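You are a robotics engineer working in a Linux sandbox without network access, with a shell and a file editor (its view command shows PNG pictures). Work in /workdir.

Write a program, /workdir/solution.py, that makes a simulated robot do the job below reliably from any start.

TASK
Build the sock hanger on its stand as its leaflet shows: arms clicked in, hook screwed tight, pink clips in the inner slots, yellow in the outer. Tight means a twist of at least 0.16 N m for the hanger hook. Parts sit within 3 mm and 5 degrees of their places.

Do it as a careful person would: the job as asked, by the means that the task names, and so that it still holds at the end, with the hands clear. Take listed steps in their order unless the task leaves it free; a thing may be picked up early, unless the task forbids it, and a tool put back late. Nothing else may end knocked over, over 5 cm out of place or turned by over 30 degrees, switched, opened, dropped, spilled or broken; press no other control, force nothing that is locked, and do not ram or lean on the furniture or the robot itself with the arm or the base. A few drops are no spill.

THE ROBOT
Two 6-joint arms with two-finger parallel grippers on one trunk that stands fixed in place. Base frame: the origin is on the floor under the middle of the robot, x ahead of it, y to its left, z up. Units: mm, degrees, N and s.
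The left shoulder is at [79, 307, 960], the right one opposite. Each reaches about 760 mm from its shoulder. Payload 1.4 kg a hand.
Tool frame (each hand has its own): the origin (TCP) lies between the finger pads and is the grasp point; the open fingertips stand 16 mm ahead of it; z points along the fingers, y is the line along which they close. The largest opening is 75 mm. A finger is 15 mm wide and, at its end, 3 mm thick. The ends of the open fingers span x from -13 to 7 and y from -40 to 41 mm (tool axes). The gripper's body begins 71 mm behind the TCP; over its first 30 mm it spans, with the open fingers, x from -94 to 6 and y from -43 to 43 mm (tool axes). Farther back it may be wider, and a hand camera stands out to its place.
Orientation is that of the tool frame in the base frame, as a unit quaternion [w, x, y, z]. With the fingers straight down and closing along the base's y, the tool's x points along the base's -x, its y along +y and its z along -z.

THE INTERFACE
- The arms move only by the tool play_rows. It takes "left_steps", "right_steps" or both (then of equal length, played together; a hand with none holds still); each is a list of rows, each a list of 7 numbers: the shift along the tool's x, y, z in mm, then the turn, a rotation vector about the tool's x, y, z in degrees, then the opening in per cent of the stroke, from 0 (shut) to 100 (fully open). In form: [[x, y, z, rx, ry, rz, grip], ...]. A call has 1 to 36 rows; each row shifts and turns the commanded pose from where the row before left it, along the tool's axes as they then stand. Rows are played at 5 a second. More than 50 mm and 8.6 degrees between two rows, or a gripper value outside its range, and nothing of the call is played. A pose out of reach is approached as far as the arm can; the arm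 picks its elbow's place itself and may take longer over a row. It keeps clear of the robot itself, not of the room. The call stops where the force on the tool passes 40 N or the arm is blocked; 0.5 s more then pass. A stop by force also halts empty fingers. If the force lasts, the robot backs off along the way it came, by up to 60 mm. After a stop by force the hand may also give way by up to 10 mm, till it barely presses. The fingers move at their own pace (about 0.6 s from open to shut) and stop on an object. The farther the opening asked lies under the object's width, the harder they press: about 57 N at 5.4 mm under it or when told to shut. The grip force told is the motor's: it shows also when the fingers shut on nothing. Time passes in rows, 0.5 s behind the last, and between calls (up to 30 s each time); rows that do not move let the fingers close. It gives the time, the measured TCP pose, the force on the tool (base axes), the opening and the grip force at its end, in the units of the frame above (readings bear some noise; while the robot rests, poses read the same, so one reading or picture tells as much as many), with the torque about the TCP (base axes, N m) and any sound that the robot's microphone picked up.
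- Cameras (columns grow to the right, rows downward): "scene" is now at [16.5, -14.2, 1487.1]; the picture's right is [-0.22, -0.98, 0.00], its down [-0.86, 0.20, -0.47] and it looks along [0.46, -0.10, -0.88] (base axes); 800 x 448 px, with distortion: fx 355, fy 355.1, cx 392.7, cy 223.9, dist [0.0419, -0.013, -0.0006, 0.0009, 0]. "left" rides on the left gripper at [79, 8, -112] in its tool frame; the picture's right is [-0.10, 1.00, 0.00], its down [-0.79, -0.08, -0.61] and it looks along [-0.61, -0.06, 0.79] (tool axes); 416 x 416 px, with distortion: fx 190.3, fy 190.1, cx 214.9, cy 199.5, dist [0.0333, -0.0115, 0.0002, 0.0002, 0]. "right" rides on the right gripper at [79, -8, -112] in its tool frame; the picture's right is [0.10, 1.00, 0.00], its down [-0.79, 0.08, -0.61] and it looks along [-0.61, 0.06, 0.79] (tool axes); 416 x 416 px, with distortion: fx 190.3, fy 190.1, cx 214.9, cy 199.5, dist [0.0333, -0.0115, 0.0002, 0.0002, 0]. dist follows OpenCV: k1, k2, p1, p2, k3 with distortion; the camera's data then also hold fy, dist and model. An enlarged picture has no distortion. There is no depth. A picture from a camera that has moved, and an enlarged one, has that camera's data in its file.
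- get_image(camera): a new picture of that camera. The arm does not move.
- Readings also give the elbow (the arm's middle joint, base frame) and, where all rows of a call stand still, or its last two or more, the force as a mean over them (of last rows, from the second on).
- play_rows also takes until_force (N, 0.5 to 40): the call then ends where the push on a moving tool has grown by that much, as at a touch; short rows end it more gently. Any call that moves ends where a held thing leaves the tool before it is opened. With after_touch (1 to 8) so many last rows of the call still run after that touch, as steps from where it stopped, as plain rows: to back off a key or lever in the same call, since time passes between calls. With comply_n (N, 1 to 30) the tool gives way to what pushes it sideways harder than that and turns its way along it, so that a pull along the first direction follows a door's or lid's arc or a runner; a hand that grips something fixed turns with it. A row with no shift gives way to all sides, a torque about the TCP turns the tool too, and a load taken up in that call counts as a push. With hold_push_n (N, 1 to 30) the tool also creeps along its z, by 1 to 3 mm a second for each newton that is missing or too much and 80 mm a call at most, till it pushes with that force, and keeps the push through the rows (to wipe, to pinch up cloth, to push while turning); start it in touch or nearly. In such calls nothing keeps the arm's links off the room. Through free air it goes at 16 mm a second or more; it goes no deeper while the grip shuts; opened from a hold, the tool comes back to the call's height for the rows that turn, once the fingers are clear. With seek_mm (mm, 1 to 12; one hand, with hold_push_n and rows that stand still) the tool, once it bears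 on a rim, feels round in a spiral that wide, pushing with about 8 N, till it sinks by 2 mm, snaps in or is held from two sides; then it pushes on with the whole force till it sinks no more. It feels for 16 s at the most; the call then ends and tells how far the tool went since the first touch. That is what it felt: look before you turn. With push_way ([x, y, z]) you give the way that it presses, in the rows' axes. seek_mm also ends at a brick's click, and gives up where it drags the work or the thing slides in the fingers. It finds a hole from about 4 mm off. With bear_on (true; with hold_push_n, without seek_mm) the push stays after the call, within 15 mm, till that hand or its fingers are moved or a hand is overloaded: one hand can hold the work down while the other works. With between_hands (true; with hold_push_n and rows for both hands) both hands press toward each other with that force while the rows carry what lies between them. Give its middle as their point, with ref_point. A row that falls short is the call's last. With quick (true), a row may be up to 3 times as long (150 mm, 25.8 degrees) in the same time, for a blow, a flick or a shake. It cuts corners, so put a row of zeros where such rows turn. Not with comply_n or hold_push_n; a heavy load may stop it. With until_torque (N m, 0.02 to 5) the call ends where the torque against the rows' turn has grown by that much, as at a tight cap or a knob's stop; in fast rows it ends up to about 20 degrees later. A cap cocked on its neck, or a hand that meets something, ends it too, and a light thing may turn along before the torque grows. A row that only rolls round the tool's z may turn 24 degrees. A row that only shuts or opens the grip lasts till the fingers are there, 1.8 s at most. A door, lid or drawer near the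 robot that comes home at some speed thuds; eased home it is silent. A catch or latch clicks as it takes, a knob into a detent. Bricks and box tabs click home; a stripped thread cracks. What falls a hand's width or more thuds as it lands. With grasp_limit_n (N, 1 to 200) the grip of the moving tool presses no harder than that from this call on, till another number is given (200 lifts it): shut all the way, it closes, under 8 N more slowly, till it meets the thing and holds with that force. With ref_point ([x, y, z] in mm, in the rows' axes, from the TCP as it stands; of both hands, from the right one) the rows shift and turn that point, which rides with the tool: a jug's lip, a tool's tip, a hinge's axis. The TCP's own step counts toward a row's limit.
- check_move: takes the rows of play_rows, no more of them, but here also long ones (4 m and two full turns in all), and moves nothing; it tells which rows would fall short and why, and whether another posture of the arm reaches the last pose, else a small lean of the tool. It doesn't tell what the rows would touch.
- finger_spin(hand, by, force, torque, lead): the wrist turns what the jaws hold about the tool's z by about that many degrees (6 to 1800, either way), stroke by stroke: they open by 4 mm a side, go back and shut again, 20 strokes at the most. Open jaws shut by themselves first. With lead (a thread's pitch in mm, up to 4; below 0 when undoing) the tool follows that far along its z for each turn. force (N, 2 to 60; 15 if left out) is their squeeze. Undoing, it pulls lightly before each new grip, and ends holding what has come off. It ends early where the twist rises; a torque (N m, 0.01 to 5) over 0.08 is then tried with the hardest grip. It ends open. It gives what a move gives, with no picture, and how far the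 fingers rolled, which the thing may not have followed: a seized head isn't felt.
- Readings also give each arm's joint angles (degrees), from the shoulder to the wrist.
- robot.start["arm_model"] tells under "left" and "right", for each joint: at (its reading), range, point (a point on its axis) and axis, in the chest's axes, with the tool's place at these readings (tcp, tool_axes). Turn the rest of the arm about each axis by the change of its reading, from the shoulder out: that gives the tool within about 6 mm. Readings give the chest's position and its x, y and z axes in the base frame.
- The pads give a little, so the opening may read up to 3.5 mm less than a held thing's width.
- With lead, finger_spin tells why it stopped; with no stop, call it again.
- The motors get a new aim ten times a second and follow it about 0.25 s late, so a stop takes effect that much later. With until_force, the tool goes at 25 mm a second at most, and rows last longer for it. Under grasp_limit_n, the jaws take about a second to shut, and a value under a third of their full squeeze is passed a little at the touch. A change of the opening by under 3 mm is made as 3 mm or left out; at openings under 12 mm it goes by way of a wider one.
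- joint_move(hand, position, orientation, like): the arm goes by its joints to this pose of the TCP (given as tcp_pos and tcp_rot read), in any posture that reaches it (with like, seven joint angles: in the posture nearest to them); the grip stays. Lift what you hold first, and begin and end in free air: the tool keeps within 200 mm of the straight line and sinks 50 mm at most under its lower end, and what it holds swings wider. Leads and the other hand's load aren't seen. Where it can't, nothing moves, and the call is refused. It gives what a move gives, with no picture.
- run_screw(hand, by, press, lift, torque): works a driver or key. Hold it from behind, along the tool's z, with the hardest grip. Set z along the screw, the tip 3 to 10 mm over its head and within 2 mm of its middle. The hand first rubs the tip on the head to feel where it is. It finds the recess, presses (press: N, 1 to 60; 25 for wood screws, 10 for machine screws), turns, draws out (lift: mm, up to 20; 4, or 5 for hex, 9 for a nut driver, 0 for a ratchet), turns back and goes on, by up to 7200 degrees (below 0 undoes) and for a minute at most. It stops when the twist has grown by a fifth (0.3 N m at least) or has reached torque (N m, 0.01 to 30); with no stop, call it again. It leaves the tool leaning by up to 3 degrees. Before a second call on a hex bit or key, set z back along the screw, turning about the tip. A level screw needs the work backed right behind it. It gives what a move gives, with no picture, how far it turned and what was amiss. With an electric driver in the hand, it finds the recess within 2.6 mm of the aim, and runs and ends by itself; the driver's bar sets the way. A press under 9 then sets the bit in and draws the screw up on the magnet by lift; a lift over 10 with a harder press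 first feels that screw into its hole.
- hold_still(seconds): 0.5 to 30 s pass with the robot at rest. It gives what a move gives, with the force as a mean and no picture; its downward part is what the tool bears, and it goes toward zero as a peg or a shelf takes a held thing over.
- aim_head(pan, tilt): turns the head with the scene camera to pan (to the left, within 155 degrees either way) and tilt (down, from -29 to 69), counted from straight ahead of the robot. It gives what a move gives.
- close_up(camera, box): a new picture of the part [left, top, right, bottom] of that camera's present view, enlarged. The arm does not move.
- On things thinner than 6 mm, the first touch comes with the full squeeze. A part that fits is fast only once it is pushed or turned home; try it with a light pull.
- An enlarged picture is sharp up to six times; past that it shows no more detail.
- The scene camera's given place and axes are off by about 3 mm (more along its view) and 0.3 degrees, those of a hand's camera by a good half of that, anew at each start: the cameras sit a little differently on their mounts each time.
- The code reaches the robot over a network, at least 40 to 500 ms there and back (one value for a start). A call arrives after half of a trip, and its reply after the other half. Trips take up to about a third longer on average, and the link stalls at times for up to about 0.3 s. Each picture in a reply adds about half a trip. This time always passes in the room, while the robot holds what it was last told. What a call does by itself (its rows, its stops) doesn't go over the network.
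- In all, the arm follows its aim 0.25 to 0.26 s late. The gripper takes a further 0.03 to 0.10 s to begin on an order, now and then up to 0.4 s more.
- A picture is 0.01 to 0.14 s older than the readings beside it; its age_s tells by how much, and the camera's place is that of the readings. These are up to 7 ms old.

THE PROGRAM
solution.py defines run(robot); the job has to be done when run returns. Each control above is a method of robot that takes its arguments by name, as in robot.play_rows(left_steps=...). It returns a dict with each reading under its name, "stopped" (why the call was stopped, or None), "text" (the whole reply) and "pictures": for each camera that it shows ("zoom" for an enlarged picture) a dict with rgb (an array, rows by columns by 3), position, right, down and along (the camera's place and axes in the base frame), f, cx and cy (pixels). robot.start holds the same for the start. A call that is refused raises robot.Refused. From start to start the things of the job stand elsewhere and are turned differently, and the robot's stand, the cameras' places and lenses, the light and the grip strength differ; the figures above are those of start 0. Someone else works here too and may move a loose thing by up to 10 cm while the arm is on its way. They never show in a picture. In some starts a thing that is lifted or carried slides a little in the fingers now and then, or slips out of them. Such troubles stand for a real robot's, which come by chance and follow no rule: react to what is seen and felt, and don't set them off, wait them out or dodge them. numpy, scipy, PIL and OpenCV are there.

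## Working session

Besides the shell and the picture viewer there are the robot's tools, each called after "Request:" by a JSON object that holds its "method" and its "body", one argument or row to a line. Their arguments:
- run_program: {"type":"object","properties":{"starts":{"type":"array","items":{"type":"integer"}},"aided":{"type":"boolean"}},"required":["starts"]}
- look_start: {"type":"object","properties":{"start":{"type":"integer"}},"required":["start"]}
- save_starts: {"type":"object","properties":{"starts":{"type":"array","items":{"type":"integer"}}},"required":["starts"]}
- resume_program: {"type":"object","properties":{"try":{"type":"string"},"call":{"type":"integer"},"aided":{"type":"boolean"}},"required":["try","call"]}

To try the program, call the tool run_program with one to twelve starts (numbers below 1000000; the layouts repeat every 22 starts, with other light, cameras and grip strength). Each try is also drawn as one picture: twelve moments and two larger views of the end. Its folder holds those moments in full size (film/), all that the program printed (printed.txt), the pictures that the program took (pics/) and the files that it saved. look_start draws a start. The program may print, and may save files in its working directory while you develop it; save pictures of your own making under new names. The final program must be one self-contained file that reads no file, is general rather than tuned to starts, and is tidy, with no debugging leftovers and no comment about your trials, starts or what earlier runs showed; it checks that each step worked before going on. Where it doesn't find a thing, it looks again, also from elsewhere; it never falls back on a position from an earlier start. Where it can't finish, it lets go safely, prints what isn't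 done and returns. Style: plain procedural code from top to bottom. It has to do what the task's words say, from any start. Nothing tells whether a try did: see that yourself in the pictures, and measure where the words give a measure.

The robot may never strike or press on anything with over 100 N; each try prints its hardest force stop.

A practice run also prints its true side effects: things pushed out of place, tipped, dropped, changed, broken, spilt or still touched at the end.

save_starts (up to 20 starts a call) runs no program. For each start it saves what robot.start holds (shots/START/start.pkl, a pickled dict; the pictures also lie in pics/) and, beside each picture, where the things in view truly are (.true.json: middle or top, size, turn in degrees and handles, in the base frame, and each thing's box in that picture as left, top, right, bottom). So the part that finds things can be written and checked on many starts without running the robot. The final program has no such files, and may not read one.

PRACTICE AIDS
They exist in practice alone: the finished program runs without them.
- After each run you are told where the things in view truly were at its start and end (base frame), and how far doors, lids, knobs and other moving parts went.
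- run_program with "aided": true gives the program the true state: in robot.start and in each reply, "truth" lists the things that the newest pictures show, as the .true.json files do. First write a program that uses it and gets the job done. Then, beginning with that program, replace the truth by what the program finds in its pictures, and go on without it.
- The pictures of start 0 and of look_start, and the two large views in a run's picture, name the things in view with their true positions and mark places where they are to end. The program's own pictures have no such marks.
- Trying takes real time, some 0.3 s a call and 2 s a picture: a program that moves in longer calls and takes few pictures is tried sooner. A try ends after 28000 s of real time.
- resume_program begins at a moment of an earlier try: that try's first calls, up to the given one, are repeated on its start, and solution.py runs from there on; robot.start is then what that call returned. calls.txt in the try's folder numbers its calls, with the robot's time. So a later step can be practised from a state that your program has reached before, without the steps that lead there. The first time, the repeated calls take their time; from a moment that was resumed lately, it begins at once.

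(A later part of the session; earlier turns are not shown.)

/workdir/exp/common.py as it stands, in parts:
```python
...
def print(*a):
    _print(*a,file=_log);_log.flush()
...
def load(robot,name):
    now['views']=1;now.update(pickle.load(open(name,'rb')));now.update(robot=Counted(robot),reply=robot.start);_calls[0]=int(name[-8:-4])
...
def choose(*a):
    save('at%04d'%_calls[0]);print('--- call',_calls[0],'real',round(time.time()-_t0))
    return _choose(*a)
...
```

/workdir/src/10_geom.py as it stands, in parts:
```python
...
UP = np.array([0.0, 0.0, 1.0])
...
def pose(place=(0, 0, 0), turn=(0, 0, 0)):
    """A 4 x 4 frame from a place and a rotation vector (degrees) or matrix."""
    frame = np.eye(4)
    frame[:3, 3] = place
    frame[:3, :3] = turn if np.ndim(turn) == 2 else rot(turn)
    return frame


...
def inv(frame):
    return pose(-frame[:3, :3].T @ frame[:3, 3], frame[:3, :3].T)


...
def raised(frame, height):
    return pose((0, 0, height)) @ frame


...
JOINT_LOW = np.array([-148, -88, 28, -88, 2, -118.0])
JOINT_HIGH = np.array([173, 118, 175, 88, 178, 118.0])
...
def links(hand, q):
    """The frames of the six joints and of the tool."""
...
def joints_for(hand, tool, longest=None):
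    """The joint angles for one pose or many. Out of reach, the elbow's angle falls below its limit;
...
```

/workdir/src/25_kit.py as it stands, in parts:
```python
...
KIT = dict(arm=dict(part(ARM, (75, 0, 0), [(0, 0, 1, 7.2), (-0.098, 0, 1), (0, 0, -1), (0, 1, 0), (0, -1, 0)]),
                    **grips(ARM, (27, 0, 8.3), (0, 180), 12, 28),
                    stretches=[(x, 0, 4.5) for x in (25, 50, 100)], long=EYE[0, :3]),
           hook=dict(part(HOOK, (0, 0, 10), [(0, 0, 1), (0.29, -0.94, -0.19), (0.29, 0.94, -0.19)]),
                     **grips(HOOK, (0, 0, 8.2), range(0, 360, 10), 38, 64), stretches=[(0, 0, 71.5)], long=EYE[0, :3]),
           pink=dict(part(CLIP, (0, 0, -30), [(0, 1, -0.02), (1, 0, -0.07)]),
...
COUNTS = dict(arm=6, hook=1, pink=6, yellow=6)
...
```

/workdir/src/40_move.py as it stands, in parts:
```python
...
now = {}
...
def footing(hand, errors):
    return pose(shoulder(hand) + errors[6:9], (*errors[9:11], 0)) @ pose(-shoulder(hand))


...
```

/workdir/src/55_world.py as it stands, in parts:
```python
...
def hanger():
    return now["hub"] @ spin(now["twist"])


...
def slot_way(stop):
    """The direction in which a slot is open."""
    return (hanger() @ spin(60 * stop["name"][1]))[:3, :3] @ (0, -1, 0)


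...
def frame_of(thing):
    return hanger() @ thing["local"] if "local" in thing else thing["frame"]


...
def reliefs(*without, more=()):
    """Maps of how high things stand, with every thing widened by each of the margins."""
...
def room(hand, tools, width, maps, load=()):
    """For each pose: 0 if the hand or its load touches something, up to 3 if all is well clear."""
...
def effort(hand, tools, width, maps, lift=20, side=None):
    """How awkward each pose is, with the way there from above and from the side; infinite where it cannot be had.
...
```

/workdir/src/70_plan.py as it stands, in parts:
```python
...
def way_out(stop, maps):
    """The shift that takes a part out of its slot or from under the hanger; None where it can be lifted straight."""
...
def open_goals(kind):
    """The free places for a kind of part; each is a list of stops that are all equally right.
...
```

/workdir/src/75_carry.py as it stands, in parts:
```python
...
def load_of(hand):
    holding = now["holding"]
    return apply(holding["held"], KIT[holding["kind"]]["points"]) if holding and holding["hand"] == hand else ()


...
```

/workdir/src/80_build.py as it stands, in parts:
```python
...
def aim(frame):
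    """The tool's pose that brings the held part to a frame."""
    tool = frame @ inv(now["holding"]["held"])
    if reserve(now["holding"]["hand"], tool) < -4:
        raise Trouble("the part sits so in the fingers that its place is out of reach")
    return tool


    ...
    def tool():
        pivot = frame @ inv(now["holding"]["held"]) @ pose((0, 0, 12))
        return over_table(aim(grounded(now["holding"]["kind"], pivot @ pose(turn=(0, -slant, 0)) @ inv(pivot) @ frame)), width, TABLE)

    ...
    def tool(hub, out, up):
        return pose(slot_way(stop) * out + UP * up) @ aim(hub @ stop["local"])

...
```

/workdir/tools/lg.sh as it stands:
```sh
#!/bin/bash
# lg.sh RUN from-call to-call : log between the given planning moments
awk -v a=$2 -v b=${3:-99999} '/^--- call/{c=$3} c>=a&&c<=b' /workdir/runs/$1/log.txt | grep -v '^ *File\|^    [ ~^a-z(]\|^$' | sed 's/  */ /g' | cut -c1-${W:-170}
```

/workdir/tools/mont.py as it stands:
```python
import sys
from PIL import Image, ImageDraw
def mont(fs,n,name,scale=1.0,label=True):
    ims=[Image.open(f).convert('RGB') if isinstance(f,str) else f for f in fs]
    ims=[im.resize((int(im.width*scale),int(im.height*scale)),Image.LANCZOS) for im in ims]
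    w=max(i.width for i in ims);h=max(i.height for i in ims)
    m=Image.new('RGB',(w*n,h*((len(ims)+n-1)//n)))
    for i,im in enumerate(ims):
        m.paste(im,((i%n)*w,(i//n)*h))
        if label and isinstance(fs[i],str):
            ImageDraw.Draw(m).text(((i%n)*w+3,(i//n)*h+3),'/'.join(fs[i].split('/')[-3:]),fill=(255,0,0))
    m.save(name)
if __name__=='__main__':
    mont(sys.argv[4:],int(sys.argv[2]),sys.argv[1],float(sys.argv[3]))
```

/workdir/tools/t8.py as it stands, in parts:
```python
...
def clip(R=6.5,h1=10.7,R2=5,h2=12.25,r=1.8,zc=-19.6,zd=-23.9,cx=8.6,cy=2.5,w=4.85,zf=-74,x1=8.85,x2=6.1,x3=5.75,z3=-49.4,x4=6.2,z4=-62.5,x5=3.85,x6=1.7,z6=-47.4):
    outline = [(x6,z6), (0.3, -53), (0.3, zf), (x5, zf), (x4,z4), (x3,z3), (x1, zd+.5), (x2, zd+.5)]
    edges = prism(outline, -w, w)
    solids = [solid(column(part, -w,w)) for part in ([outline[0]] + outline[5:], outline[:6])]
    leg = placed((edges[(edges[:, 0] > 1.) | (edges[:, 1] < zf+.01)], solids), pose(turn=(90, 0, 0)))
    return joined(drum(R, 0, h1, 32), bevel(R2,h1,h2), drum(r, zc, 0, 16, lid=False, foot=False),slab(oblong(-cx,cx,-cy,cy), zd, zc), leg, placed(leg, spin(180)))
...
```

```bash
cd /workdir; cat > tools/tv.py <<'E'
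import sys
exec(open('/workdir/tools/dev.py').read())
def setup(run,call):
    now.clear();now.update(pickle.load(open(f'/workdir/runs/{run}/at{call:04d}.pkl','rb')))
    kind=[k for k in COUNTS if open_goals(k)][0]
    thing,hand,grip,stop,slant=choose(kind)
    frame=frame_of(thing);tool=frame@grip;shift=way_out(thing,reliefs(thing))
    start=raised(tool,40) if shift is None else pose(shift)@tool
    now['things']=[t for t in now['things'] if t is not thing]
    now['holding']=dict(hand=hand,kind=kind,held=inv(grip),thick=KIT[kind]['thick'])
    if stop['site']=='slot':
        def tl(hub,out,up):return pose(slot_way(stop)*out+UP*up)@aim(hub@stop['local'])
        outs=way_out(stop,None)@slot_way(stop)+np.array([7,3.5,0])
        clear=outs[(effort(hand,np.array([tl(hanger(),out,6) for out in outs]),20,reliefs(),74)-outs/2).argmin()]
        target=tl(hanger(),clear,80)
    else:target=raised(aim(stop['frame']),30)
    return hand,start,target
if __name__=='__main__':
    hand,start,target=setup(sys.argv[1],int(sys.argv[2]))
    print(hand,now['hub'][:3,3],start[:3,3],target[:3,3],joints_for(hand,start),joints_for(hand,target))
    maps,errors=reliefs(),now['errors'][hand];base,width,load=footing(hand,errors),12,load_of(hand)
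    heights = np.arange(min(start[2, 3], target[2, 3]), 1070, 20)
    ends = np.array([[joints_for(hand, inv(base) @ raised(tool, height - tool[2, 3]), 509) for tool in (start, target)] for height in heights])
    ends = ends.clip(JOINT_LOW + 2 + errors[:6], JOINT_HIGH - 2 + errors[:6])
    count = int(np.ptp(ends, axis=1).max() / 4) + 2
    grid = np.array([[base @ links(hand, q)[-1] for q in np.linspace(*pair, count)] for pair in ends])
    for h,row in list(zip(heights,grid))[::-1]:
        print(int(h),room(hand,row,width,maps,load),room(hand,raised(row,-12),width,maps,load),room(hand,row,width,maps),row[0,:3,3].round(),row[count//2,:3,3].round(),row[-1,:3,3].round())
E
python3 tools/tv.py 042_start24 830; python3 tools/tv.py 042_start38 788;python3 tools/tv.py 042_start43 758
```

```text
right [610.59 -72.52 809.5 ] [542.58 -24.72 840.7 ] [ 660.72 -137.02  915.7 ] [30.78 39.34 96.81 -6.   94.62  3.89] [  9.97  54.34  50.5   30.77  64.1  -24.05]
1060 [3 3 3 3 3 3 3 3 3 3 3 3 3] [3 3 3 3 3 3 3 3 3 3 3 3 3] [3 3 3 3 3 3 3 3 3 3 3 3 3] [ 543.  -25. 1061.] [ 594.  -77. 1051.] [ 633. -142. 1042.]
1040 [3 3 3 3 3 3 3 3 3 3 3 3 3] [3 3 3 3 3 3 3 3 3 3 3 3 3] [3 3 3 3 3 3 3 3 3 3 3 3 3] [ 543.  -25. 1041.] [ 599.  -75. 1036.] [ 642. -141. 1029.]
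1020 [3 3 3 3 3 3 3 3 3 3 3 3 3] [3 3 3 3 3 3 3 3 3 3 3 3 3] [3 3 3 3 3 3 3 3 3 3 3 3 3] [ 543.  -25. 1021.] [ 605.  -73. 1019.] [ 650. -139. 1014.]
1000 [3 3 3 3 3 2 2 2 3 3 3 3 3] [3 3 3 2 2 1 1 1 2 3 3 3 3] [3 3 3 3 3 3 3 3 3 3 3 3 3] [ 543.  -25. 1001.] [ 610.  -71. 1002.] [ 658. -138.  999.]
980 [3 3 3 2 1 0 0 0 1 3 3 3 3] [3 3 3 2 0 0 0 0 1 2 3 3 3] [3 3 3 3 3 3 3 3 3 3 3 3 3] [543. -25. 981.] [610. -71. 982.] [ 661. -137.  981.]
960 [3 3 3 2 0 0 0 0 0 2 3 3 3] [3 3 3 2 0 0 0 0 0 2 3 3 3] [3 3 3 3 3 3 3 3 3 3 3 3 3] [543. -25. 961.] [609. -71. 961.] [ 661. -137.  961.]
940 [3 3 3 2 0 0 0 0 0 2 3 3 3] [3 3 3 2 0 0 0 0 0 2 3 3 3] [3 3 3 3 3 3 3 3 3 3 3 3 3] [543. -25. 941.] [609. -71. 941.] [ 661. -137.  941.]
920 [2 2 2 2 0 0 0 0 0 2 2 2 2] [1 0 1 0 0 0 0 0 0 0 0 0 2] [3 3 3 3 3 3 3 3 3 3 3 3 3] [543. -25. 921.] [609. -72. 920.] [ 661. -137.  921.]
900 [0 0 0 0 0 0 0 0 0 0 0 0 1] [0 0 0 0 0 0 0 0 0 0 0 0 1] [3 3 3 3 1 0 0 0 2 2 3 3 3] [543. -25. 901.] [608. -72. 900.] [ 661. -137.  901.]
880 [0 0 0 0 0 0 0 0 0 0 0 0 1] [0 0 0 0 0 0 0 0 0 0 0 0 1] [3 3 3 2 0 0 0 0 0 1 2 3 3] [543. -25. 881.] [608. -72. 879.] [ 661. -137.  881.]
860 [0 0 0 0 0 0 0 0 0 0 0 0 1] [0 0 0 0 0 0 0 0 0 0 0 0 1] [3 3 2 1 0 0 0 0 0 0 2 3 3] [543. -25. 861.] [608. -72. 859.] [ 661. -137.  861.]
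840 [0 0 0 0 0 0 0 0 0 0 0 0 1] [0 0 0 0 0 0 0 0 0 0 0 0 1] [3 3 2 0 0 0 0 0 0 0 1 3 3] [543. -25. 841.] [608. -72. 838.] [ 661. -137.  841.]
right [556.97 -66.12 809.5 ] [568.47   9.81 841.89] [ 607.22 -134.35  915.7 ] [ 36.05  52.67  68.37  18.1  113.04  23.8 ] [  8.8   47.24  61.62  36.02  51.8  -41.33]
1061 [3 3 3 3 3 3 3 3 3 3 3 3 3 3 3 3 3 3] [3 3 3 3 3 3 3 3 3 3 3 3 3 3 3 3 3 3] [3 3 3 3 3 3 3 3 3 3 3 3 3 3 3 3 3 3] [ 542.   -9. 1040.] [ 564.  -80. 1028.] [ 578. -139. 1042.]
1041 [3 3 3 3 3 3 3 3 3 3 3 3 3 3 3 3 3 3] [3 3 3 3 3 3 3 2 2 2 2 3 3 3 3 3 3 3] [3 3 3 3 3 3 3 3 3 3 3 3 3 3 3 3 3 3] [ 549.   -4. 1027.] [ 572.  -76. 1015.] [ 587. -137. 1029.]
1021 [3 3 3 3 3 2 2 2 2 2 2 3 3 3 3 3 3 3] [3 3 3 3 2 1 1 1 1 1 2 3 3 3 3 3 3 3] [3 3 3 3 3 3 3 3 3 3 3 3 3 3 3 3 3 3] [ 556.    1. 1013.] [ 580.  -73. 1001.] [ 595. -136. 1015.]
1001 [3 3 3 3 2 1 1 1 1 1 2 3 3 3 3 3 3 3] [3 3 3 3 2 1 0 0 0 1 2 3 3 3 3 3 3 3] [3 3 3 3 3 3 3 3 3 3 3 3 3 3 3 3 3 3] [563.   6. 998.] [587. -70. 986.] [ 604. -135. 1000.]
981 [3 3 3 3 2 1 0 0 0 1 2 3 3 3 3 3 3 3] [3 3 3 3 2 1 0 0 0 1 2 3 3 3 3 3 3 3] [3 3 3 3 3 3 3 3 3 3 3 3 3 3 3 3 3 3] [568.  10. 982.] [592. -68. 969.] [ 607. -134.  982.]
961 [3 3 3 3 2 1 0 0 0 1 2 3 3 3 3 3 3 3] [3 3 3 3 2 1 0 0 0 1 2 2 3 3 3 3 3 3] [3 3 3 3 3 3 3 3 3 3 3 3 3 3 3 3 3 3] [568.  10. 962.] [592. -68. 949.] [ 607. -134.  962.]
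941 [3 3 3 3 2 1 0 0 0 1 1 2 3 3 3 3 3 3] [3 2 2 2 2 1 0 0 0 0 1 1 1 2 2 2 3 3] [3 3 3 3 3 3 3 3 3 3 3 3 3 3 3 3 3 3] [568.  10. 942.] [592. -68. 929.] [ 607. -134.  942.]
921 [2 1 1 1 1 0 0 0 0 0 0 0 0 0 1 1 2 2] [0 0 1 1 0 0 0 0 0 0 0 0 0 0 0 0 1 2] [3 3 3 3 3 3 3 3 3 3 3 3 3 3 3 3 3 3] [568.  10. 922.] [592. -68. 909.] [ 607. -134.  922.]
901 [0 0 1 1 0 0 0 0 0 0 0 0 0 0 0 0 1 2] [0 0 1 1 0 0 0 0 0 0 0 0 0 0 0 0 1 2] [3 3 3 2 2 1 1 1 1 1 1 2 3 3 3 3 3 3] [568.  10. 902.] [592. -68. 889.] [ 607. -134.  902.]
881 [0 0 1 1 0 0 0 0 0 0 0 0 0 0 0 0 1 2] [0 0 1 1 0 0 0 0 0 0 0 0 0 0 0 0 1 2] [3 3 3 2 0 0 0 0 0 0 0 2 3 3 3 3 3 3] [568.  10. 882.] [592. -68. 869.] [ 607. -134.  882.]
861 [0 0 1 1 0 0 0 0 0 0 0 0 0 0 0 0 1 2] [0 0 1 0 0 0 0 0 0 0 0 0 0 0 0 0 1 2] [3 3 2 1 0 0 0 0 0 0 0 1 2 3 3 3 3 3] [568.  10. 862.] [592. -68. 849.] [ 607. -134.  862.]
841 [0 0 1 0 0 0 0 0 0 0 0 0 0 0 0 0 1 1] [0 0 0 0 0 0 0 0 0 0 0 0 0 0 0 0 0 1] [3 2 1 0 0 0 0 0 0 0 0 0 0 2 3 3 3 3] [568.  10. 842.] [592. -68. 829.] [ 607. -134.  842.]
left [613.57 -72.88 809.5 ] [529.04 -97.74 837.95] [678.56 -39.36 912.95] [ 47.02  51.32  86.41 -18.64 119.6   15.36] [27.54 63.37 45.81  5.96 84.15 -2.74]
1057 [3 3 3 3 3 3 3 3 3 3 3] [3 3 3 3 3 3 3 3 3 3 3] [3 3 3 3 3 3 3 3 3 3 3] [ 529.  -98. 1058.] [ 600.  -74. 1052.] [ 660.  -30. 1047.]
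1037 [3 3 3 3 3 3 3 3 3 3 3] [3 3 3 3 3 3 3 3 3 3 3] [3 3 3 3 3 3 3 3 3 3 3] [ 529.  -98. 1038.] [ 604.  -77. 1034.] [ 667.  -33. 1032.]
1017 [3 3 3 3 3 3 3 3 3 3 3] [3 3 3 3 3 3 3 3 3 3 3] [3 3 3 3 3 3 3 3 3 3 3] [ 529.  -98. 1018.] [ 607.  -80. 1017.] [ 674.  -37. 1016.]
997 [3 3 3 3 2 2 2 3 3 3 3] [3 3 3 2 1 1 1 2 3 3 3] [3 3 3 3 3 3 3 3 3 3 3] [529. -98. 998.] [610. -82. 998.] [679. -39. 998.]
977 [3 3 3 1 0 0 1 2 3 3 3] [3 3 3 1 0 0 1 2 3 3 3] [3 3 3 3 3 3 3 3 3 3 3] [529. -98. 978.] [609. -81. 977.] [679. -39. 978.]
957 [3 3 3 1 0 0 1 2 3 3 3] [3 3 3 0 0 0 1 2 3 3 3] [3 3 3 3 3 3 3 3 3 3 3] [529. -98. 958.] [609. -81. 957.] [679. -39. 958.]
937 [3 3 3 0 0 0 1 2 3 3 3] [3 3 3 0 0 0 0 1 3 3 3] [3 3 3 3 3 3 3 3 3 3 3] [529. -98. 938.] [609. -81. 936.] [679. -39. 938.]
917 [2 2 2 0 0 0 0 1 2 2 2] [0 0 0 0 0 0 0 0 1 1 0] [3 3 3 3 3 3 3 3 3 3 3] [529. -98. 918.] [608. -81. 916.] [679. -39. 918.]
897 [0 0 0 0 0 0 0 0 0 0 0] [0 0 0 0 0 0 0 0 0 0 0] [3 3 3 2 0 0 0 1 1 2 3] [529. -98. 898.] [608. -81. 896.] [679. -39. 898.]
877 [0 0 0 0 0 0 0 0 0 0 0] [0 0 0 0 0 0 0 0 0 0 0] [3 3 3 0 0 0 0 0 0 1 2] [529. -98. 878.] [608. -81. 875.] [679. -39. 878.]
857 [0 0 0 0 0 0 0 0 0 0 0] [0 0 0 0 0 0 0 0 0 0 0] [3 3 3 0 0 0 0 0 0 0 1] [529. -98. 858.] [608. -80. 855.] [679. -39. 858.]
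837 [0 0 0 0 0 0 0 0 0 0 0] [0 0 0 0 0 0 0 0 0 0 0] [3 3 3 0 0 0 0 0 0 0 1] [529. -98. 838.] [608. -80. 835.] [679. -39. 838.]
```

```bash
cd /workdir; W=170 tools/lg.sh 042_start43 758 | grep -v 'lying\|^ check' | sed -n '17,100p'; grep -n -B6 -A3 'slipped' runs/042_start43/log.txt | grep -v lying | cut -c1-200
```

```text
Setback: the hand's camera does not make out an arm's slot
 way 1134 [836, 913, 937, 939, 911, 849, 811, 802, 804] 1003.0
 way 18 [779, 859, 919, 920, 920, 920, 919, 939, 1010] 2.0
 leaflet 0.9 752 [ 1.57 2.84 -4.41 -0. 0. -0.12]
survey [('pink', [355.0, 215.0, 727.0], 91)] 11 built 7 twist 5.5
leaflet 48.0 [0. 0. 0.]
block 34.3 [0. 0. 0.]
--- call 797 real 1162
1311.5 pink hole [ 440. -233. 798.] left -> slot ('pink', 0) -70 75 [8.3, 0.3, 0.0, 0.0, 0.0, 0.5]
 way 10 [1008, 925, 902, 901, 901, 902, 903, 905, 905, 845] 1.0
 fit 209 find l 0.73 276 [-3.98 2.04 1.04 -0.25 -0.06 0. ]
 fit 210 find l 0.74 278 [ 0.12 0.54 -0.2 -0.91 0.32 -0. ]
 fit 211 in_hand l 0.67 337 [-0. -0.71 1.58 -1.29 -0.27 0.01]
 fit 212 in_hand l 0.69 336 [ -0.8 -3.6 2.59 -27.79 6.84 0.18]
 way 150 [851, 909, 946, 941, 939, 940, 945, 930] 24.0
 fit 213 in_hand l 0.77 336 [ 0.14 0.56 0.12 0.08 0.19 -0.02]
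 fit 214 see_slot l 0.86 208 [ 0.09 -2.2 0.07 -1.12 0.12 -0.28]
 settle 5 [ 4.98 0.55 0.24 -0.08 0.21 -0.35] 7
 TRUE ('p', 0) #821 left 6 [ 0. 2. -2.8 -24.6 4. ]
 fit 215 in_hand l 0.76 289 [ 0.03 0.18 0.07 -0.81 0.46 -0.01]
 fit 216 see_slot l 0.85 382 [ 1.77 -1.56 1.16 -0.09 0.16 1.52]
 TRUE ('p', 0) #826 left 6 [ 1. 3. -4.9 -14.8 6. ]
 fit 217 see_slot l 0.9 383 [ 1.66 -1.66 1.68 0. 0.21 1.48]
 settle 5 [-1.72 0.21 0.74 0.06 -0.34 0.02] 20
 TRUE ('p', 0) #834 left 6 [ 1. 3. -4.9 6.5 5. ]
 fit 218 see_slot l 0.88 363 [ 1.78 -1.75 2.64 0.27 -0.11 -0.25]
short -4.6 4.4
 TRUE ('p', 0) #838 left 6 [ 1.5 0. -4.9 7.2 0. ]
 fit 219 see_slot l 0.91 240 [-0.02 1.26 1.61 -0.11 -0.14 -0.37]
 fit 220 into_slot l 0.87 291 [-0.79 -1.38 0.5 -1.54 0.25 2.36]
seat [-0.79 -1.38 0.5 -1.54 0.25 2.36] -1.4 0.87 4.9
--- call 839 real 1230
1391.9 pink hole [ 648. -317. 802.] right -> slot ('pink', 1) 25 50 [2.3, 0.0, 0.0, 0.0, 1.4]
 way 9 [854, 917, 923, 921, 918, 915, 974] 1.0
 way 10 [1009, 933, 913, 913, 913, 853] 1.0
 fit 221 find r 0.81 307 [-0.43 1.1 -1.5 -0.69 0.06 -0.02]
 fit 222 find r 0.81 304 [-2.74 -0.12 0.1 -0.19 0.16 -0.03]
 fit 223 in_hand r 0.75 338 [-0.51 1.03 -0.84 -0.83 -1.07 -0.02]
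 way 76 [858, 938, 940, 939] 8.0
 fit 224 in_hand r 0.73 338 [-0.8 1.97 -0.55 -1.16 -0.31 0. ]
 fit 225 see_slot r 0.82 399 [ 0.86 -1.31 -1.11 -1.32 -0.2 0.1 ]
 fit 226 in_hand r 0.83 107 [-0.06 0.19 -0.06 -0.56 -0.11 0.01]
 fit 227 see_slot r 0.72 390 [ 2.24 -2.25 -0.38 0.32 -0.2 1.26]
 fit 228 see_slot r 0.73 390 [ 1.71 -2.27 -0.24 0.09 -0.3 1.33]
 fit 229 see_slot r 0.8 359 [ 1.63 -3.86 -0.1 0.29 -0.39 0.66]
short -1.6 3.9
 fit 230 see_slot r 0.8 345 [ 3.96 -4.08 -0.59 -0.71 -0.1 1.09]
 fit 231 into_slot r 0.81 223 [ 2.27 -3.04 1.54 -2.31 -0.75 1.15]
seat [ 2.27 -3.04 1.54 -2.31 -0.75 1.15] -3.0 0.81 2.3
--- call 873 real 1262
1441.3 pink slot [607. 1. 820.] right -> slot ('pink', 5) 57 55 [0.3, 0.3, 0.3, 1.0, 5.9]
 way 5 [863, 900, 901] 1.0
 fit 232 find r 0.82 293 [-3.91 -2.03 -0.84 1.1 0.66 0. ]
 fit 233 find r 0.75 274 [ 0.04 1.05 1.8 -0.32 0.29 0.03]
 fit 234 in_hand r 0.84 181 [ 0.07 0.57 -0.99 0.64 -1.06 0.05]
 way 3204 [842, 922, 956, 1003, 1027, 1023, 1011, 948, 958] 1004.0
 fit 235 in_hand r 0.68 274 [-0.33 1.54 -0.47 0.66 0.75 -0.02]
 fit 236 in_hand r 0.75 276 [ -0.71 -1.87 -1. -27.99 3.23 0.29]
 fit 237 see_slot r 0.79 358 [-0.43 4.14 -0.49 0.1 -0.39 1.84]
 fit 238 in_hand r 0.65 158 [ 0.13 1.64 0.23 -1.61 0.21 -0.01]
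 fit 239 in_hand r 0.76 159 [ -0.2 -2.71 -0.91 -29.21 2.64 0.06]
 fit 240 see_slot r 0.81 383 [ 0.28 2.33 0.38 0.38 0.12 -1.36]
 fit 241 see_slot r 0.86 293 [ 0.56 -0.74 1.31 -0.5 0.13 -1.44]
 settle 5 [ 0.83 -1.02 -0.17 0.1 0. -0.37] 23
 fit 242 see_slot r 0.81 421 [-1.04 3.39 0.22 0.37 -0.01 0.08]
short 2.7 7.8
 fit 243 see_slot r 0.88 308 [-0.9 1.01 2. -0.6 0.06 -1.14]
short -2.2 7.5
 fit 244 see_slot r 0.79 414 [-0.8 3.52 1.08 -0.01 -0.16 -0.18]
 fit 245 into_slot r 0.8 284 [ 0.39 1.17 -1.06 -1.47 0.04 -0.69]
seat [ 0.39 1.17 -1.06 -1.47 0.04 -0.69] -1.2 0.8 7.7
--- call 915 real 1304
1492.4 pink hole [ 526. -249. 800.] right -> slot ('pink', 1) 28 50 [2.3, 0.0, 0.0, 0.0]
 way 6 [862, 896, 901, 903, 902, 897, 871] 1.0
 fit 246 find r 0.83 311 [-0.22 1.19 0.55 -0.41 0.29 -0.01]
 fit 247 find r 0.73 291 [-1.12 0.63 -0.32 -0.29 -0.16 -0.02]
 fit 248 in_hand r 0.8 337 [-0.6 0.63 -0.87 -1.7 -0.51 -0.05]
 way 180 [856, 881, 905, 948, 991, 1033, 1023, 959] 24.0
 arrival 7.0
 fit 249 in_hand r 0.76 337 [-0.04 0.48 -0.64 0.01 0.21 0.03]
 fit 250 see_slot r 0.88 403 [ 1.13 -2.15 -1.41 -1.53 -0.32 -2.41]
 TRUE ('p', 1) #932 right 6 [ 0. 2. 6.7 -18.7 6. ]
 fit 251 in_hand r 0.87 126 [-0.02 0.11 0.28 -0.87 -0.33 0.01]
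 fit 252 see_slot r 0.71 393 [ 2.96 -2.26 -0.98 0.15 -0.28 1.07]
84-   arrival 5.6
85-   fit 31 find r 0.8 360 [ 1.39  0.73 -1.5  -1.12 -0.37  0.21]
86-   fit 32 find r 0.85 366 [-0.04  1.37  0.54  0.8   0.19  0.19]
87-   settle 3 [-3.24 -0.89 -0.4  -0.11 -0.48  0.07] 28
88-   fit 33 in_hand r 0.85 106 [ 2.66  0.32  2.91 -0.33 -0.39 -0.57]
89-   way 72 [790, 830, 870, 890] 23.0
90:Setback: a part slipped out of the right hand
91-   way 9 [857, 920, 935, 944, 945, 938, 922, 977] 1.0
92-   check ('arm', 1) 1.0 443 [ 0.94  0.1   0.92 -0.77 -0.46 -0.54]
93-   check ('arm', 5) 0.88 483 [ 0.48  0.11  0.85  0.49 -0.32  0.24]
--
147-438.9 arm table [483.  89. 752.] right -> pocket ('arm', 0)   31 45 [12.5, 2.2, 9.9]
148-   way 7 [870, 917, 925, 926, 920, 930, 1010] 1.0
149-   way 16 [1008, 920, 913, 924, 928, 925, 916, 901, 840] 2.0
150-   fit 36 find r 0.86 356 [ 0.44  0.94  0.19  0.54  0.16 -0.29]
151-   fit 37 find r 0.7 323 [ 2.11  1.32  0.04  0.39 -0.84 -0.09]
152-   settle 3 [ 2.18  0.94  0.91 -0.04  0.35  0.14] 21
153:Setback: a part slipped out of the right hand
154-   way 13 [807, 885, 916, 929, 935, 935, 927, 912, 967] 2.0
155-   check ('arm', 1) 1.0 443 [ 0.92  0.03  0.94 -0.78 -0.48 -0.48]
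156-   check ('arm', 5) 0.88 485 [ 0.47  0.09  0.85  0.43 -0.33  0.25]
```

```bash
cd /workdir; W=170 tools/lg.sh 042_start43 915 | grep -v 'lying\|^ check' | sed -n '13,50p'; grep -h TRUE runs/042_start{33,41}/log.txt | sed 's/  */ /g' | awk '{k=$2$3; if($5!="scene"||1) print}' | cut -c1-70 | paste - - | head -70
```

```text
 fit 252 see_slot r 0.71 393 [ 2.96 -2.26 -0.98 0.15 -0.28 1.07]
 settle 5 [-3.54 0.24 0.07 0.04 -0.44 0.08] 44
 TRUE ('p', 1) #939 right 6 [ 1. 2. 3.9 -8.4 1. ]
 fit 253 see_slot r 0.74 385 [ 2.17 -3.2 1.41 0.34 -0.31 1.47]
 settle 5 [ 2.75 1.03 0.13 -0.04 0.28 -0.03] 46
 TRUE ('p', 1) #947 right 6 [2. 3. 4.6 8.2 9. ]
 fit 254 see_slot r 0.81 357 [ 1.3 -3.04 -0.03 0.07 -0.34 0.49]
short -1.7 4.3
 TRUE ('p', 1) #951 right 6 [1.5 0. 4.4 7.9 0. ]
 fit 255 see_slot r 0.8 350 [ 4.55 -3.54 -0.38 -0.9 -0.1 0.79]
 fit 256 into_slot r 0.77 253 [ 1.6 -2.93 1.62 -2.15 -0.63 1.53]
seat [ 1.6 -2.93 1.62 -2.15 -0.63 1.53] -2.9 0.77 2.8
--- call 952 real 1340
1540.9 pink slot [607. 1. 820.] right -> slot ('pink', 4) 8 50 [0.3, 0.3, 0.3, 0.8]
 way 5 [865, 864] 1.0
 fit 257 find r 0.83 308 [-4.33 -1. -1.26 0.86 0.42 0.02]
 fit 258 find r 0.82 295 [-0.16 -0.01 0.45 0.19 0.07 -0. ]
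 settle 3 [ 1.76 -0.16 0.05 0.15 0.29 -0.17] 41
 TRUE ('p', 1) #964 right 6 [ 6. 2. 4.9 -4.3 3. ]
 fit 259 in_hand r 0.83 221 [ 0.01 -1.04 -1.1 -0.93 -1.92 0.02]
 way 3167 [840, 920, 944, 1015, 1020, 1022, 965, 940] 1004.0
 fit 260 in_hand r 0.44 311 [-1. 3.59 0.09 2.47 2.52 0. ]
 fit 261 in_hand r 0.7 313 [ -0.23 -1.93 -0.53 -14.3 2.32 0.05]
 fit 262 see_slot r 0.12 413 [ 4.07 0.21 0.24 0.09 0.38 -0.8 ]
 fit 263 see_slot r 0.13 398 [-1.77 -0.03 0.76 0.06 -0.45 -2.49]
Setback: the hand's camera does not make out an arm's slot
 way 107 [916, 942, 924, 881, 842, 830, 825, 797] 24.0
 way 14 [802, 882, 904, 905, 904, 903, 901, 901, 901, 962] 2.0
Setback: the hanger on its stand is not seen
Setback: the hanger on its stand is not seen
Setback: the hanger on its stand is not seen
Setback: the hanger on its stand is not seen
Setback: the hanger on its stand is not seen
Setback: the hanger on its stand is not seen
Setback: the hanger on its stand is not seen
Not done: 4 pink part(s) not in place, 6 yellow part(s) not in place
 TRUE ('p', 3) #680 right 6 [-20. 1. 4.9 -29.1 5. ]	 TRUE ('p', 3) #684 right 6 [-20. 0. 3.4 -17. 4. ]
 TRUE ('p', 3) #691 right 6 [-19. 0. 2.5 2.2 3. ]	 TRUE ('p', 3) #695 right 6 [-20. 0. 3.3 1.7 0. ]
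 TRUE ('p', 3) #708 left 6 [-16. 1. 6.6 -14.2 4. ]	 TRUE ('p', 0) #715 left 6 [ 1. 4. 7.2 -32.2 7. ]
 TRUE ('p', 0) #721 left 6 [ 0. 2. -1.5 -22.2 5. ]	 TRUE ('p', 0) #729 left 6 [ 0. 2. -2.7 -1.2 7. ]
 TRUE ('p', 0) #733 left 6 [ 0. 0. -2.7 -1.2 0. ]	 TRUE ('p', 1) #755 left 6 [ -1. 1. -1.1 -28.1 6. ]
 TRUE ('p', 1) #759 left 6 [ 0. 1. -3. -18.7 6. ]	 TRUE ('p', 1) #765 left 6 [ 0. 1. -4.3 1.5 6. ]
 TRUE ('p', 1) #769 left 6 [ 0. 0. -3.7 2.5 0. ]	 TRUE ('p', 2) #823 right 6 [ -0.5 1. 5.4 -29.9 5. ]
 TRUE ('p', 2) #827 right 6 [ -0.5 1. 3.9 -18.8 3. ]	 TRUE ('p', 2) #834 right 6 [0.5 0. 0.8 2.9 4. ]
 TRUE ('p', 2) #838 right 6 [ 1. 0. -0.5 4.1 0. ]	 TRUE ('p', 4) #856 right 6 [ -1. 0. 8.5 -28.6 4. ]
 TRUE ('p', 4) #863 right 6 [ -1. 0. 5.6 -18.2 5. ]	 TRUE ('p', 4) #867 right 6 [-2. 0. 2. -3.2 4. ]
 TRUE ('p', 4) #871 right 6 [-2. 0. 3. -1.9 0. ]	 TRUE ('p', 3) #893 right 6 [ 1. 2. 6.6 -26.2 7. ]
 TRUE ('p', 3) #896 right 6 [ 1. 1. 5.1 -17.9 4. ]	 TRUE ('p', 3) #903 right 6 [0. 1. 2.3 2.3 9. ]
 TRUE ('p', 3) #907 right 6 [1. 0. 2.5 2.2 0. ]	 TRUE ('y', 3) #940 right 6 [ 0. 1. 2.7 -27.9 3. ]
 TRUE ('y', 3) #947 right 6 [ 0. 1. 2.4 -18.9 2. ]	 TRUE ('y', 3) #955 right 6 [ -3. 2. -0.8 -12.8 5. ]
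 TRUE ('p', 4) #959 right 6 [-4. 1. 3.3 -5.8 0. ]	 TRUE ('p', 1) #959 right 6 [-2. 2. -2.9 -0.7 1. ]
 TRUE ('y', 3) #959 right 6 [1. 1. 3.9 2.6 2. ]	 TRUE ('p', 2) #959 right 6 [-1. 1. -0. 1.9 0. ]
 TRUE ('p', 3) #959 right 6 [ 0. 2. 3.6 -1.7 1. ]	 TRUE ('p', 1) #963 right 6 [-2.5 0. -3.5 0.1 0. ]
 TRUE ('y', 3) #963 right 6 [ 10.5 11. 5. -11.5 2. ]	 TRUE ('p', 3) #963 right 6 [-0.5 0. 3.6 -0.4 0. ]
 TRUE ('y', 3) #964 right 6 [10.5 6. 4.3 -8.7 2. ]	 TRUE ('y', 3) #968 left 6 [10.5 1. 3.6 -5.9 2. ]
 TRUE ('y', 0) #985 left 6 [ 0.5 3. -1.3 -27.2 4. ]	 TRUE ('y', 0) #992 left 6 [ 1.5 2. -1.5 -20.5 5. ]
 TRUE ('y', 0) #1000 left 6 [ 1. 2. -4.3 -2.2 4. ]	 TRUE ('p', 0) #1004 left 6 [-1. 0. -3. -3.4 0. ]
 TRUE ('y', 0) #1004 left 6 [ 1. 0. -2.9 -2. 0. ]	 TRUE ('y', 5) #1022 right 6 [ -1. 3. 4.4 -33.2 4. ]
 TRUE ('y', 5) #1029 right 6 [ 0. 2. 4.7 -21.8 10. ]	 TRUE ('y', 5) #1036 right 6 [-1. 2. -1.2 -2.7 5. ]
 TRUE ('y', 5) #1040 right 6 [-1. 0. -0.3 -2.4 0. ]	 TRUE ('y', 1) #1061 left 6 [ 2. 2. -1.8 -26.8 6. ]
 TRUE ('y', 1) #1068 left 6 [ 2. 2. -2.7 -16.6 4. ]	 TRUE ('y', 1) #1076 left 6 [ 2. 2. -3.9 2.4 5. ]
 TRUE ('y', 1) #1080 left 6 [ 3. 0. -3.2 2.4 0. ]	 TRUE ('y', 2) #1099 right 6 [ 0. 2. 2.3 -26.1 5. ]
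 TRUE ('y', 2) #1105 right 6 [ 0. 1. -0.3 -16.5 4. ]	 TRUE ('y', 2) #1113 right 6 [0. 1. 0.2 4.1 3. ]
 TRUE ('y', 2) #1117 right 6 [1. 0. 0.1 4.1 0. ]	 TRUE ('y', 4) #1133 right 6 [ -1. 1. 8.4 -31.7 5. ]
 TRUE ('y', 4) #1140 right 6 [ -1. 1. 6.3 -22.5 5. ]	 TRUE ('y', 4) #1147 right 6 [-1. 1. 2.2 -3.3 6. ]
 TRUE ('y', 4) #1151 right 6 [-1. 0. 2.1 -3.1 0. ]	 TRUE ('y', 0) #1183 right 6 [ 2. 0. -2.9 0.1 0. ]
 TRUE ('p', 0) #616 right 6 [ 0. 1. 4.8 -20.3 4. ]	 TRUE ('p', 0) #624 right 6 [-2. 0. -2.6 -3.3 0. ]
 TRUE ('p', 5) #650 right 6 [ 0. 1. 5.9 -29.6 5. ]	 TRUE ('p', 5) #655 right 6 [ 0. 0. 3.4 -20.2 4. ]
 TRUE ('p', 5) #663 right 6 [-1. 0. -0.4 -2. 6. ]	 TRUE ('p', 0) #663 right 6 [-2. 0. -1.5 -1.7 0. ]
 TRUE ('p', 5) #667 right 6 [-1. 0. 0.5 -2.5 0. ]	 TRUE ('p', 1) #685 right 6 [ 0. 3. 3.2 -31.5 6. ]
 TRUE ('p', 1) #691 right 6 [ 0. 2. -1. -21.9 4. ]	 TRUE ('p', 1) #699 right 6 [ 1. 1. -2.1 1.1 4. ]
 TRUE ('p', 1) #703 right 6 [ 2. 0. -2.2 1.4 0. ]	 TRUE ('p', 3) #724 right 6 [ 1. 1. 3.5 -27.7 4. ]
 TRUE ('p', 3) #727 right 6 [ 0. 0. 1.8 -19.3 4. ]	 TRUE ('p', 3) #735 right 6 [0.5 0. 1.4 2. 4. ]
 TRUE ('p', 3) #739 right 6 [0. 0. 2.2 2.2 0. ]	 TRUE ('p', 4) #794 right 6 [ 1. 1. 9.2 -28.4 5. ]
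 TRUE ('p', 4) #801 right 6 [ 2. 1. 5.3 -17.9 2. ]	 TRUE ('p', 4) #809 right 6 [ 1. 1. 3. -0. 3.]
 TRUE ('p', 4) #813 right 6 [1. 0. 2.9 0.3 0. ]	 TRUE ('y', 0) #845 right 6 [ 0. 2. 3.5 -32.1 6. ]
 TRUE ('y', 0) #852 right 6 [ 1. 3. -0.3 -19.9 6. ]	 TRUE ('y', 0) #860 right 6 [ 0.5 3. -1.7 -1.5 7. ]
 TRUE ('y', 0) #864 right 6 [ 0. 0. -3.3 -1.4 0. ]	 TRUE ('y', 1) #920 right 6 [ -0.5 2. 3.7 -28.4 7. ]
 TRUE ('y', 1) #927 right 6 [ -1.5 1. -2.1 -20.9 4. ]	 TRUE ('y', 1) #935 right 6 [-0.5 1. -1.9 1. 4. ]
 TRUE ('y', 1) #939 right 6 [-1. 0. -2. 1.1 0. ]	 TRUE ('y', 2) #958 right 6 [ -1. 2. 2.9 -27.4 4. ]
 TRUE ('y', 2) #965 right 6 [ -1. 2. -1.2 -17.3 4. ]	 TRUE ('y', 2) #973 right 6 [-1. 2. -1.7 3. 3. ]
 TRUE ('y', 2) #977 right 6 [-1. 0. -1. 3.3 0. ]	 TRUE ('y', 3) #997 right 6 [ -1. 2. 5.2 -29.7 3. ]
 TRUE ('y', 3) #1002 right 6 [ -1. 2. 2.5 -20.4 5. ]	 TRUE ('y', 3) #1009 right 6 [0. 2. 1.8 1.3 5. ]
 TRUE ('y', 3) #1013 right 6 [-1. 0. 2.2 0.8 0. ]	 TRUE ('y', 4) #1032 right 6 [ 0. 1. 5.8 -29.3 4. ]
 TRUE ('y', 4) #1038 right 6 [ 0. 1. 3.8 -19. 4. ]	 TRUE ('y', 4) #1046 right 6 [-0.5 1. 3.2 -0.1 5. ]
 TRUE ('y', 4) #1050 right 6 [-1. 0. 2.1 0.1 0. ]	 TRUE ('y', 3) #1072 right 6 [0. 0. 1.9 2.4 0. ]
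```

```bash
cd /workdir; W=170 tools/lg.sh 042_start31 0 | grep -v 'lying\|^ check\|TRUE\|leaflet\|placed' | grep -B14 -A16 -m2 "did not get the pink" | head -120
```

```text
 fit 162 see_hub r 0.73 494 [ 0.12 0.93 1.66 -0.51 0.46 -0.75]
 fit 163 see_hook r 0.79 279 [-0.11 -0.04 0.06 -0.07 0.02 -0.2 ]
stroke 17 -21 118 9.34 -11.9 0.2 stopped in row 3 (right hand): the torque grew by the amount asked; the commanded pose is now the measured one
 fit 164 see_hub r 0.69 596 [ 0.4 -1.05 1.05 -0.11 0.2 -0.36]
 fit 165 see_hook r 0.71 375 [-0.06 -0.01 0.04 -0.13 -0.07 -0.93]
 way 6 [886, 927, 930, 932, 931, 927, 986] 4.0
 arrival 5.3
survey [] 12 built 7 twist 0.3
block 2.6 [0. 0. 0.]
--- call 585 real 800
972.2 pink hole [ 345. -306. 800.] right -> slot ('pink', 0) 25 40 [8.9, 0.4, 0.0, 0.0, 0.0, 1.1]
 way 10 [1008, 933, 912, 912, 911, 909, 908, 908, 909, 913] 1.0
 fit 166 find r 0.75 251 [-4.11 3.82 1.61 -0.75 -1.18 -0.03]
 fit 167 find r 0.5 246 [-1.16 0.36 2.48 0.02 0.31 0.01]
Setback: the fingers did not get the pink part
 way 9 [848, 907, 904, 903, 903, 905, 906, 907, 908, 928, 1010] 1.0
survey [] 12 built 7 twist 0.3
block 2.6 [0. 0. 0.]
--- call 606 real 850
1019.8 pink hole [ 429. -278. 801.] right -> slot ('pink', 0) 25 40 [8.9, 0.4, 0.0, 0.0, 0.0, 1.1]
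 way 10 [1012, 934, 915, 916, 917, 916, 914, 913, 913, 914] 1.0
 fit 168 find r 0.73 244 [-0.35 -3.72 -2.31 1. -2.71 -0.05]
 fit 169 find r 0.79 247 [ 0.66 0.35 1. -0.46 0.98 0.02]
 fit 170 in_hand r 0.82 250 [ 0.54 -0.2 0.82 -0.26 0.1 0. ]
 way 207 [859, 939, 935, 932, 949, 948, 931, 934] 24.0
 fit 171 in_hand r 0.88 249 [-0.3 0.12 -0.19 0.07 -0.06 -0.02]
 fit 172 see_slot r 0.88 218 [-0.19 1.73 0.24 0.02 0.12 -0.03]
 settle 5 [-3.04 0. -0.79 -0.23 -0.27 -0.13] 4
 fit 173 in_hand r 0.88 199 [-0.18 -0.15 -0.02 0.28 0.23 -0.02]
 fit 174 see_slot r 0.68 106 [ 0.29 1.27 0.67 0.24 0.09 -0.95]
 fit 175 see_slot r 0.74 54 [ 1.06 0.08 1.09 0.14 0.25 -0.77]
--
 fit 187 see_slot r 0.84 355 [-0.63 2.79 0.63 -0.23 -0.11 -1.95]
 fit 188 see_slot r 0.89 413 [-0.66 3.38 -0.32 -0.43 -0.26 -1.23]
short 0.7 7.8
 fit 189 see_slot r 0.85 401 [ 0.94 2.39 -0.11 -0.09 -0.32 -0.2 ]
 fit 190 into_slot r 0.87 309 [-0.76 -0.13 1.05 -1.28 0.71 -0.47]
seat [-0.76 -0.13 1.05 -1.28 0.71 -0.47] 0.1 0.87 7.0
--- call 693 real 963
1163.2 pink hole [ 345. -306. 800.] left -> slot ('pink', 1) -63 55 [0.4, 0.0, 0.0, 0.0]
 way 7 [861, 907, 916, 919, 917, 908, 941] 5.0
 way 10 [1007, 931, 915, 919, 921, 921, 920, 916, 912, 851] 1.0
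 arrival 5.0
 fit 191 find l 0.76 287 [ 4.68 0.42 -1.87 2.46 4.84 -0.02]
 fit 192 find l 0.76 258 [ 1.17 0.79 -0.17 -0.33 1.59 -0.05]
 settle 3 [-2.44 0.22 -0.3 0.14 -0.28 -0.03] 16
Setback: the fingers did not get the pink part
 way 9 [841, 917, 927, 934, 939, 940, 938, 931, 921, 1010] 1.0
survey [] 10 built 9 twist 5.8
block 2.9 [0. 0. 0.]
--- call 718 real 999
1206.3 pink hole [ 347. -312. 801.] left -> slot ('pink', 1) -84 55 [0.9, 0.0, 0.0, 0.0]
 way 10 [1009, 932, 916, 919, 921, 921, 919, 916, 912] 1.0
 fit 193 find l 0.65 250 [-0.66 -3.34 1.02 -0.02 -1.06 0.02]
 fit 194 find l 0.67 212 [-1.62 -2.85 -2.8 0.1 -0.36 0.05]
Setback: the fingers did not get the pink part
 way 10 [839, 919, 925, 930, 932, 932, 930, 924, 939, 1010] 1.0
survey [] 10 built 9 twist 5.8
block 3.0 [0. 0. 0.]
--- call 739 real 1037
1245.9 pink hole [ 348. -312. 800.] right -> slot ('pink', 1) 11 40 [1.3, 0.0, 0.0, 0.0]
 way 10 [1008, 933, 909, 911, 873] 1.0
 fit 195 find r 0.3 271 [-0.6 0.44 4.72 -5.14 1.64 -0.08]
```

View /workdir/runs/042_start31/film.png

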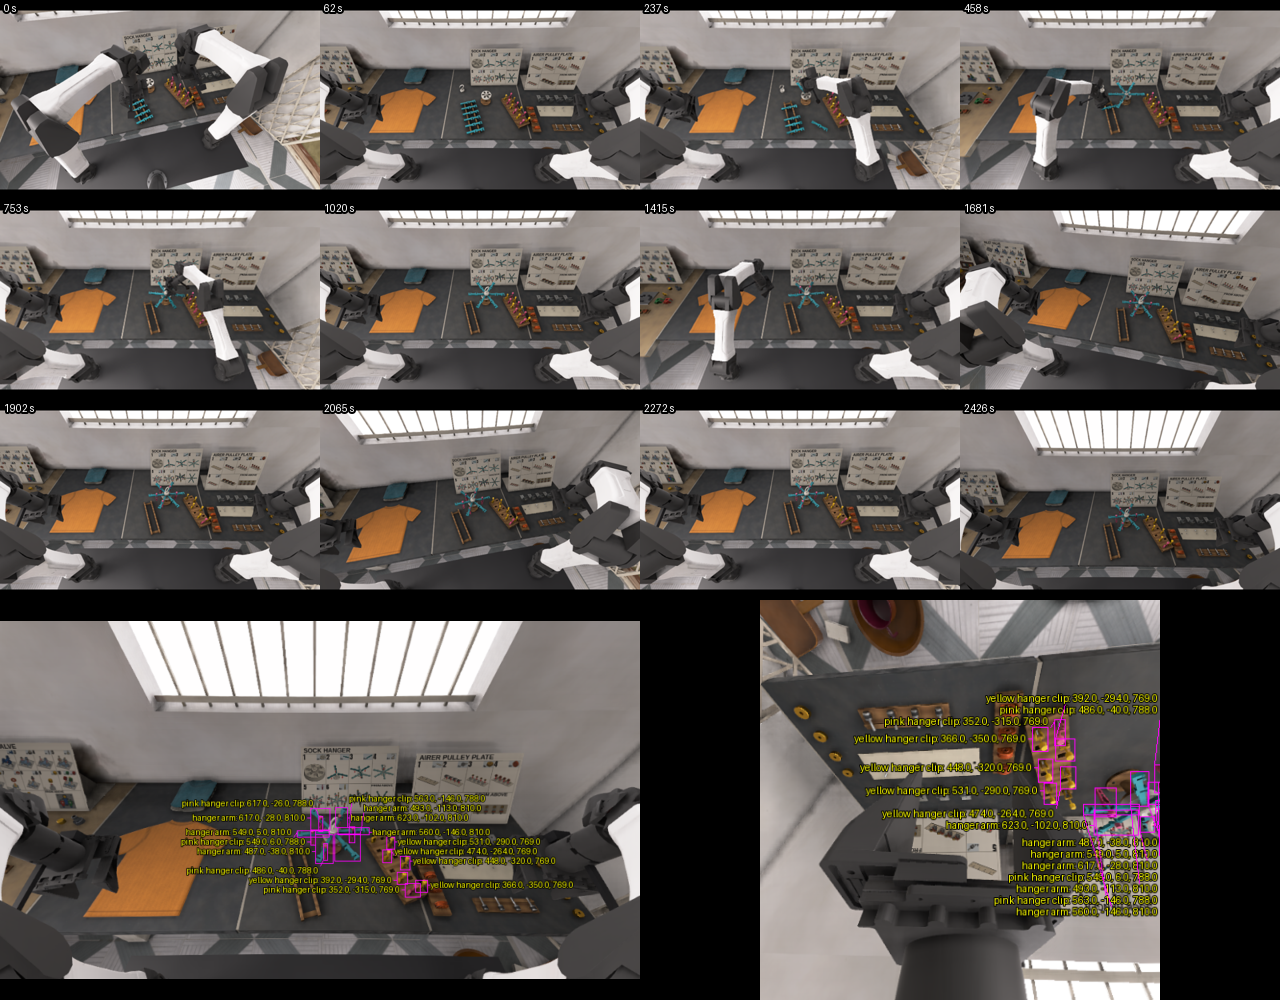

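```bash
cd /workdir; cat tools/fits.py; python3 tools/fits.py 042_start31 166 167 191 192 193 194 195 196; W=170 tools/lg.sh 042_start31 739 | grep -v 'lying\|^ check\|TRUE\|leaflet\|placed\|way' | grep -A2 'pink hole \[ 3[45]' | head -50; sed -n '590,600p' runs/042_start31/calls.txt | cut -c1-250
```

```text
import sys;sys.path.insert(0,'/workdir/tools')
from mont import mont
from PIL import Image
d=sys.argv[1];ims=[]
for a in sys.argv[2:]:
    r,n=a.split(':') if ':' in a else (d,a)
    ims.append(Image.open(f'/workdir/runs/{r}/fit{int(n):03d}.jpg').resize((480,480)))
mont(ims,min(3,len(ims)),'/tmp/a.png',1)
1245.9 pink hole [ 348. -312. 800.] right -> slot ('pink', 1) 11 40 [1.3, 0.0, 0.0, 0.0]
 fit 195 find r 0.3 271 [-0.6 0.44 4.72 -5.14 1.64 -0.08]
Setback: the pink part is not where it was seen
590 1003.4 s close_up
591 1004.9 s play_rows
592 1006.5 s play_rows
593 1008.3 s play_rows
594 1009.7 s play_rows
595 1017.8 s play_rows
596 1019.8 s play_rows
597 1020.0 s get_image
598 1020.2 s close_up
599 1020.5 s close_up
600 1020.8 s close_up
```

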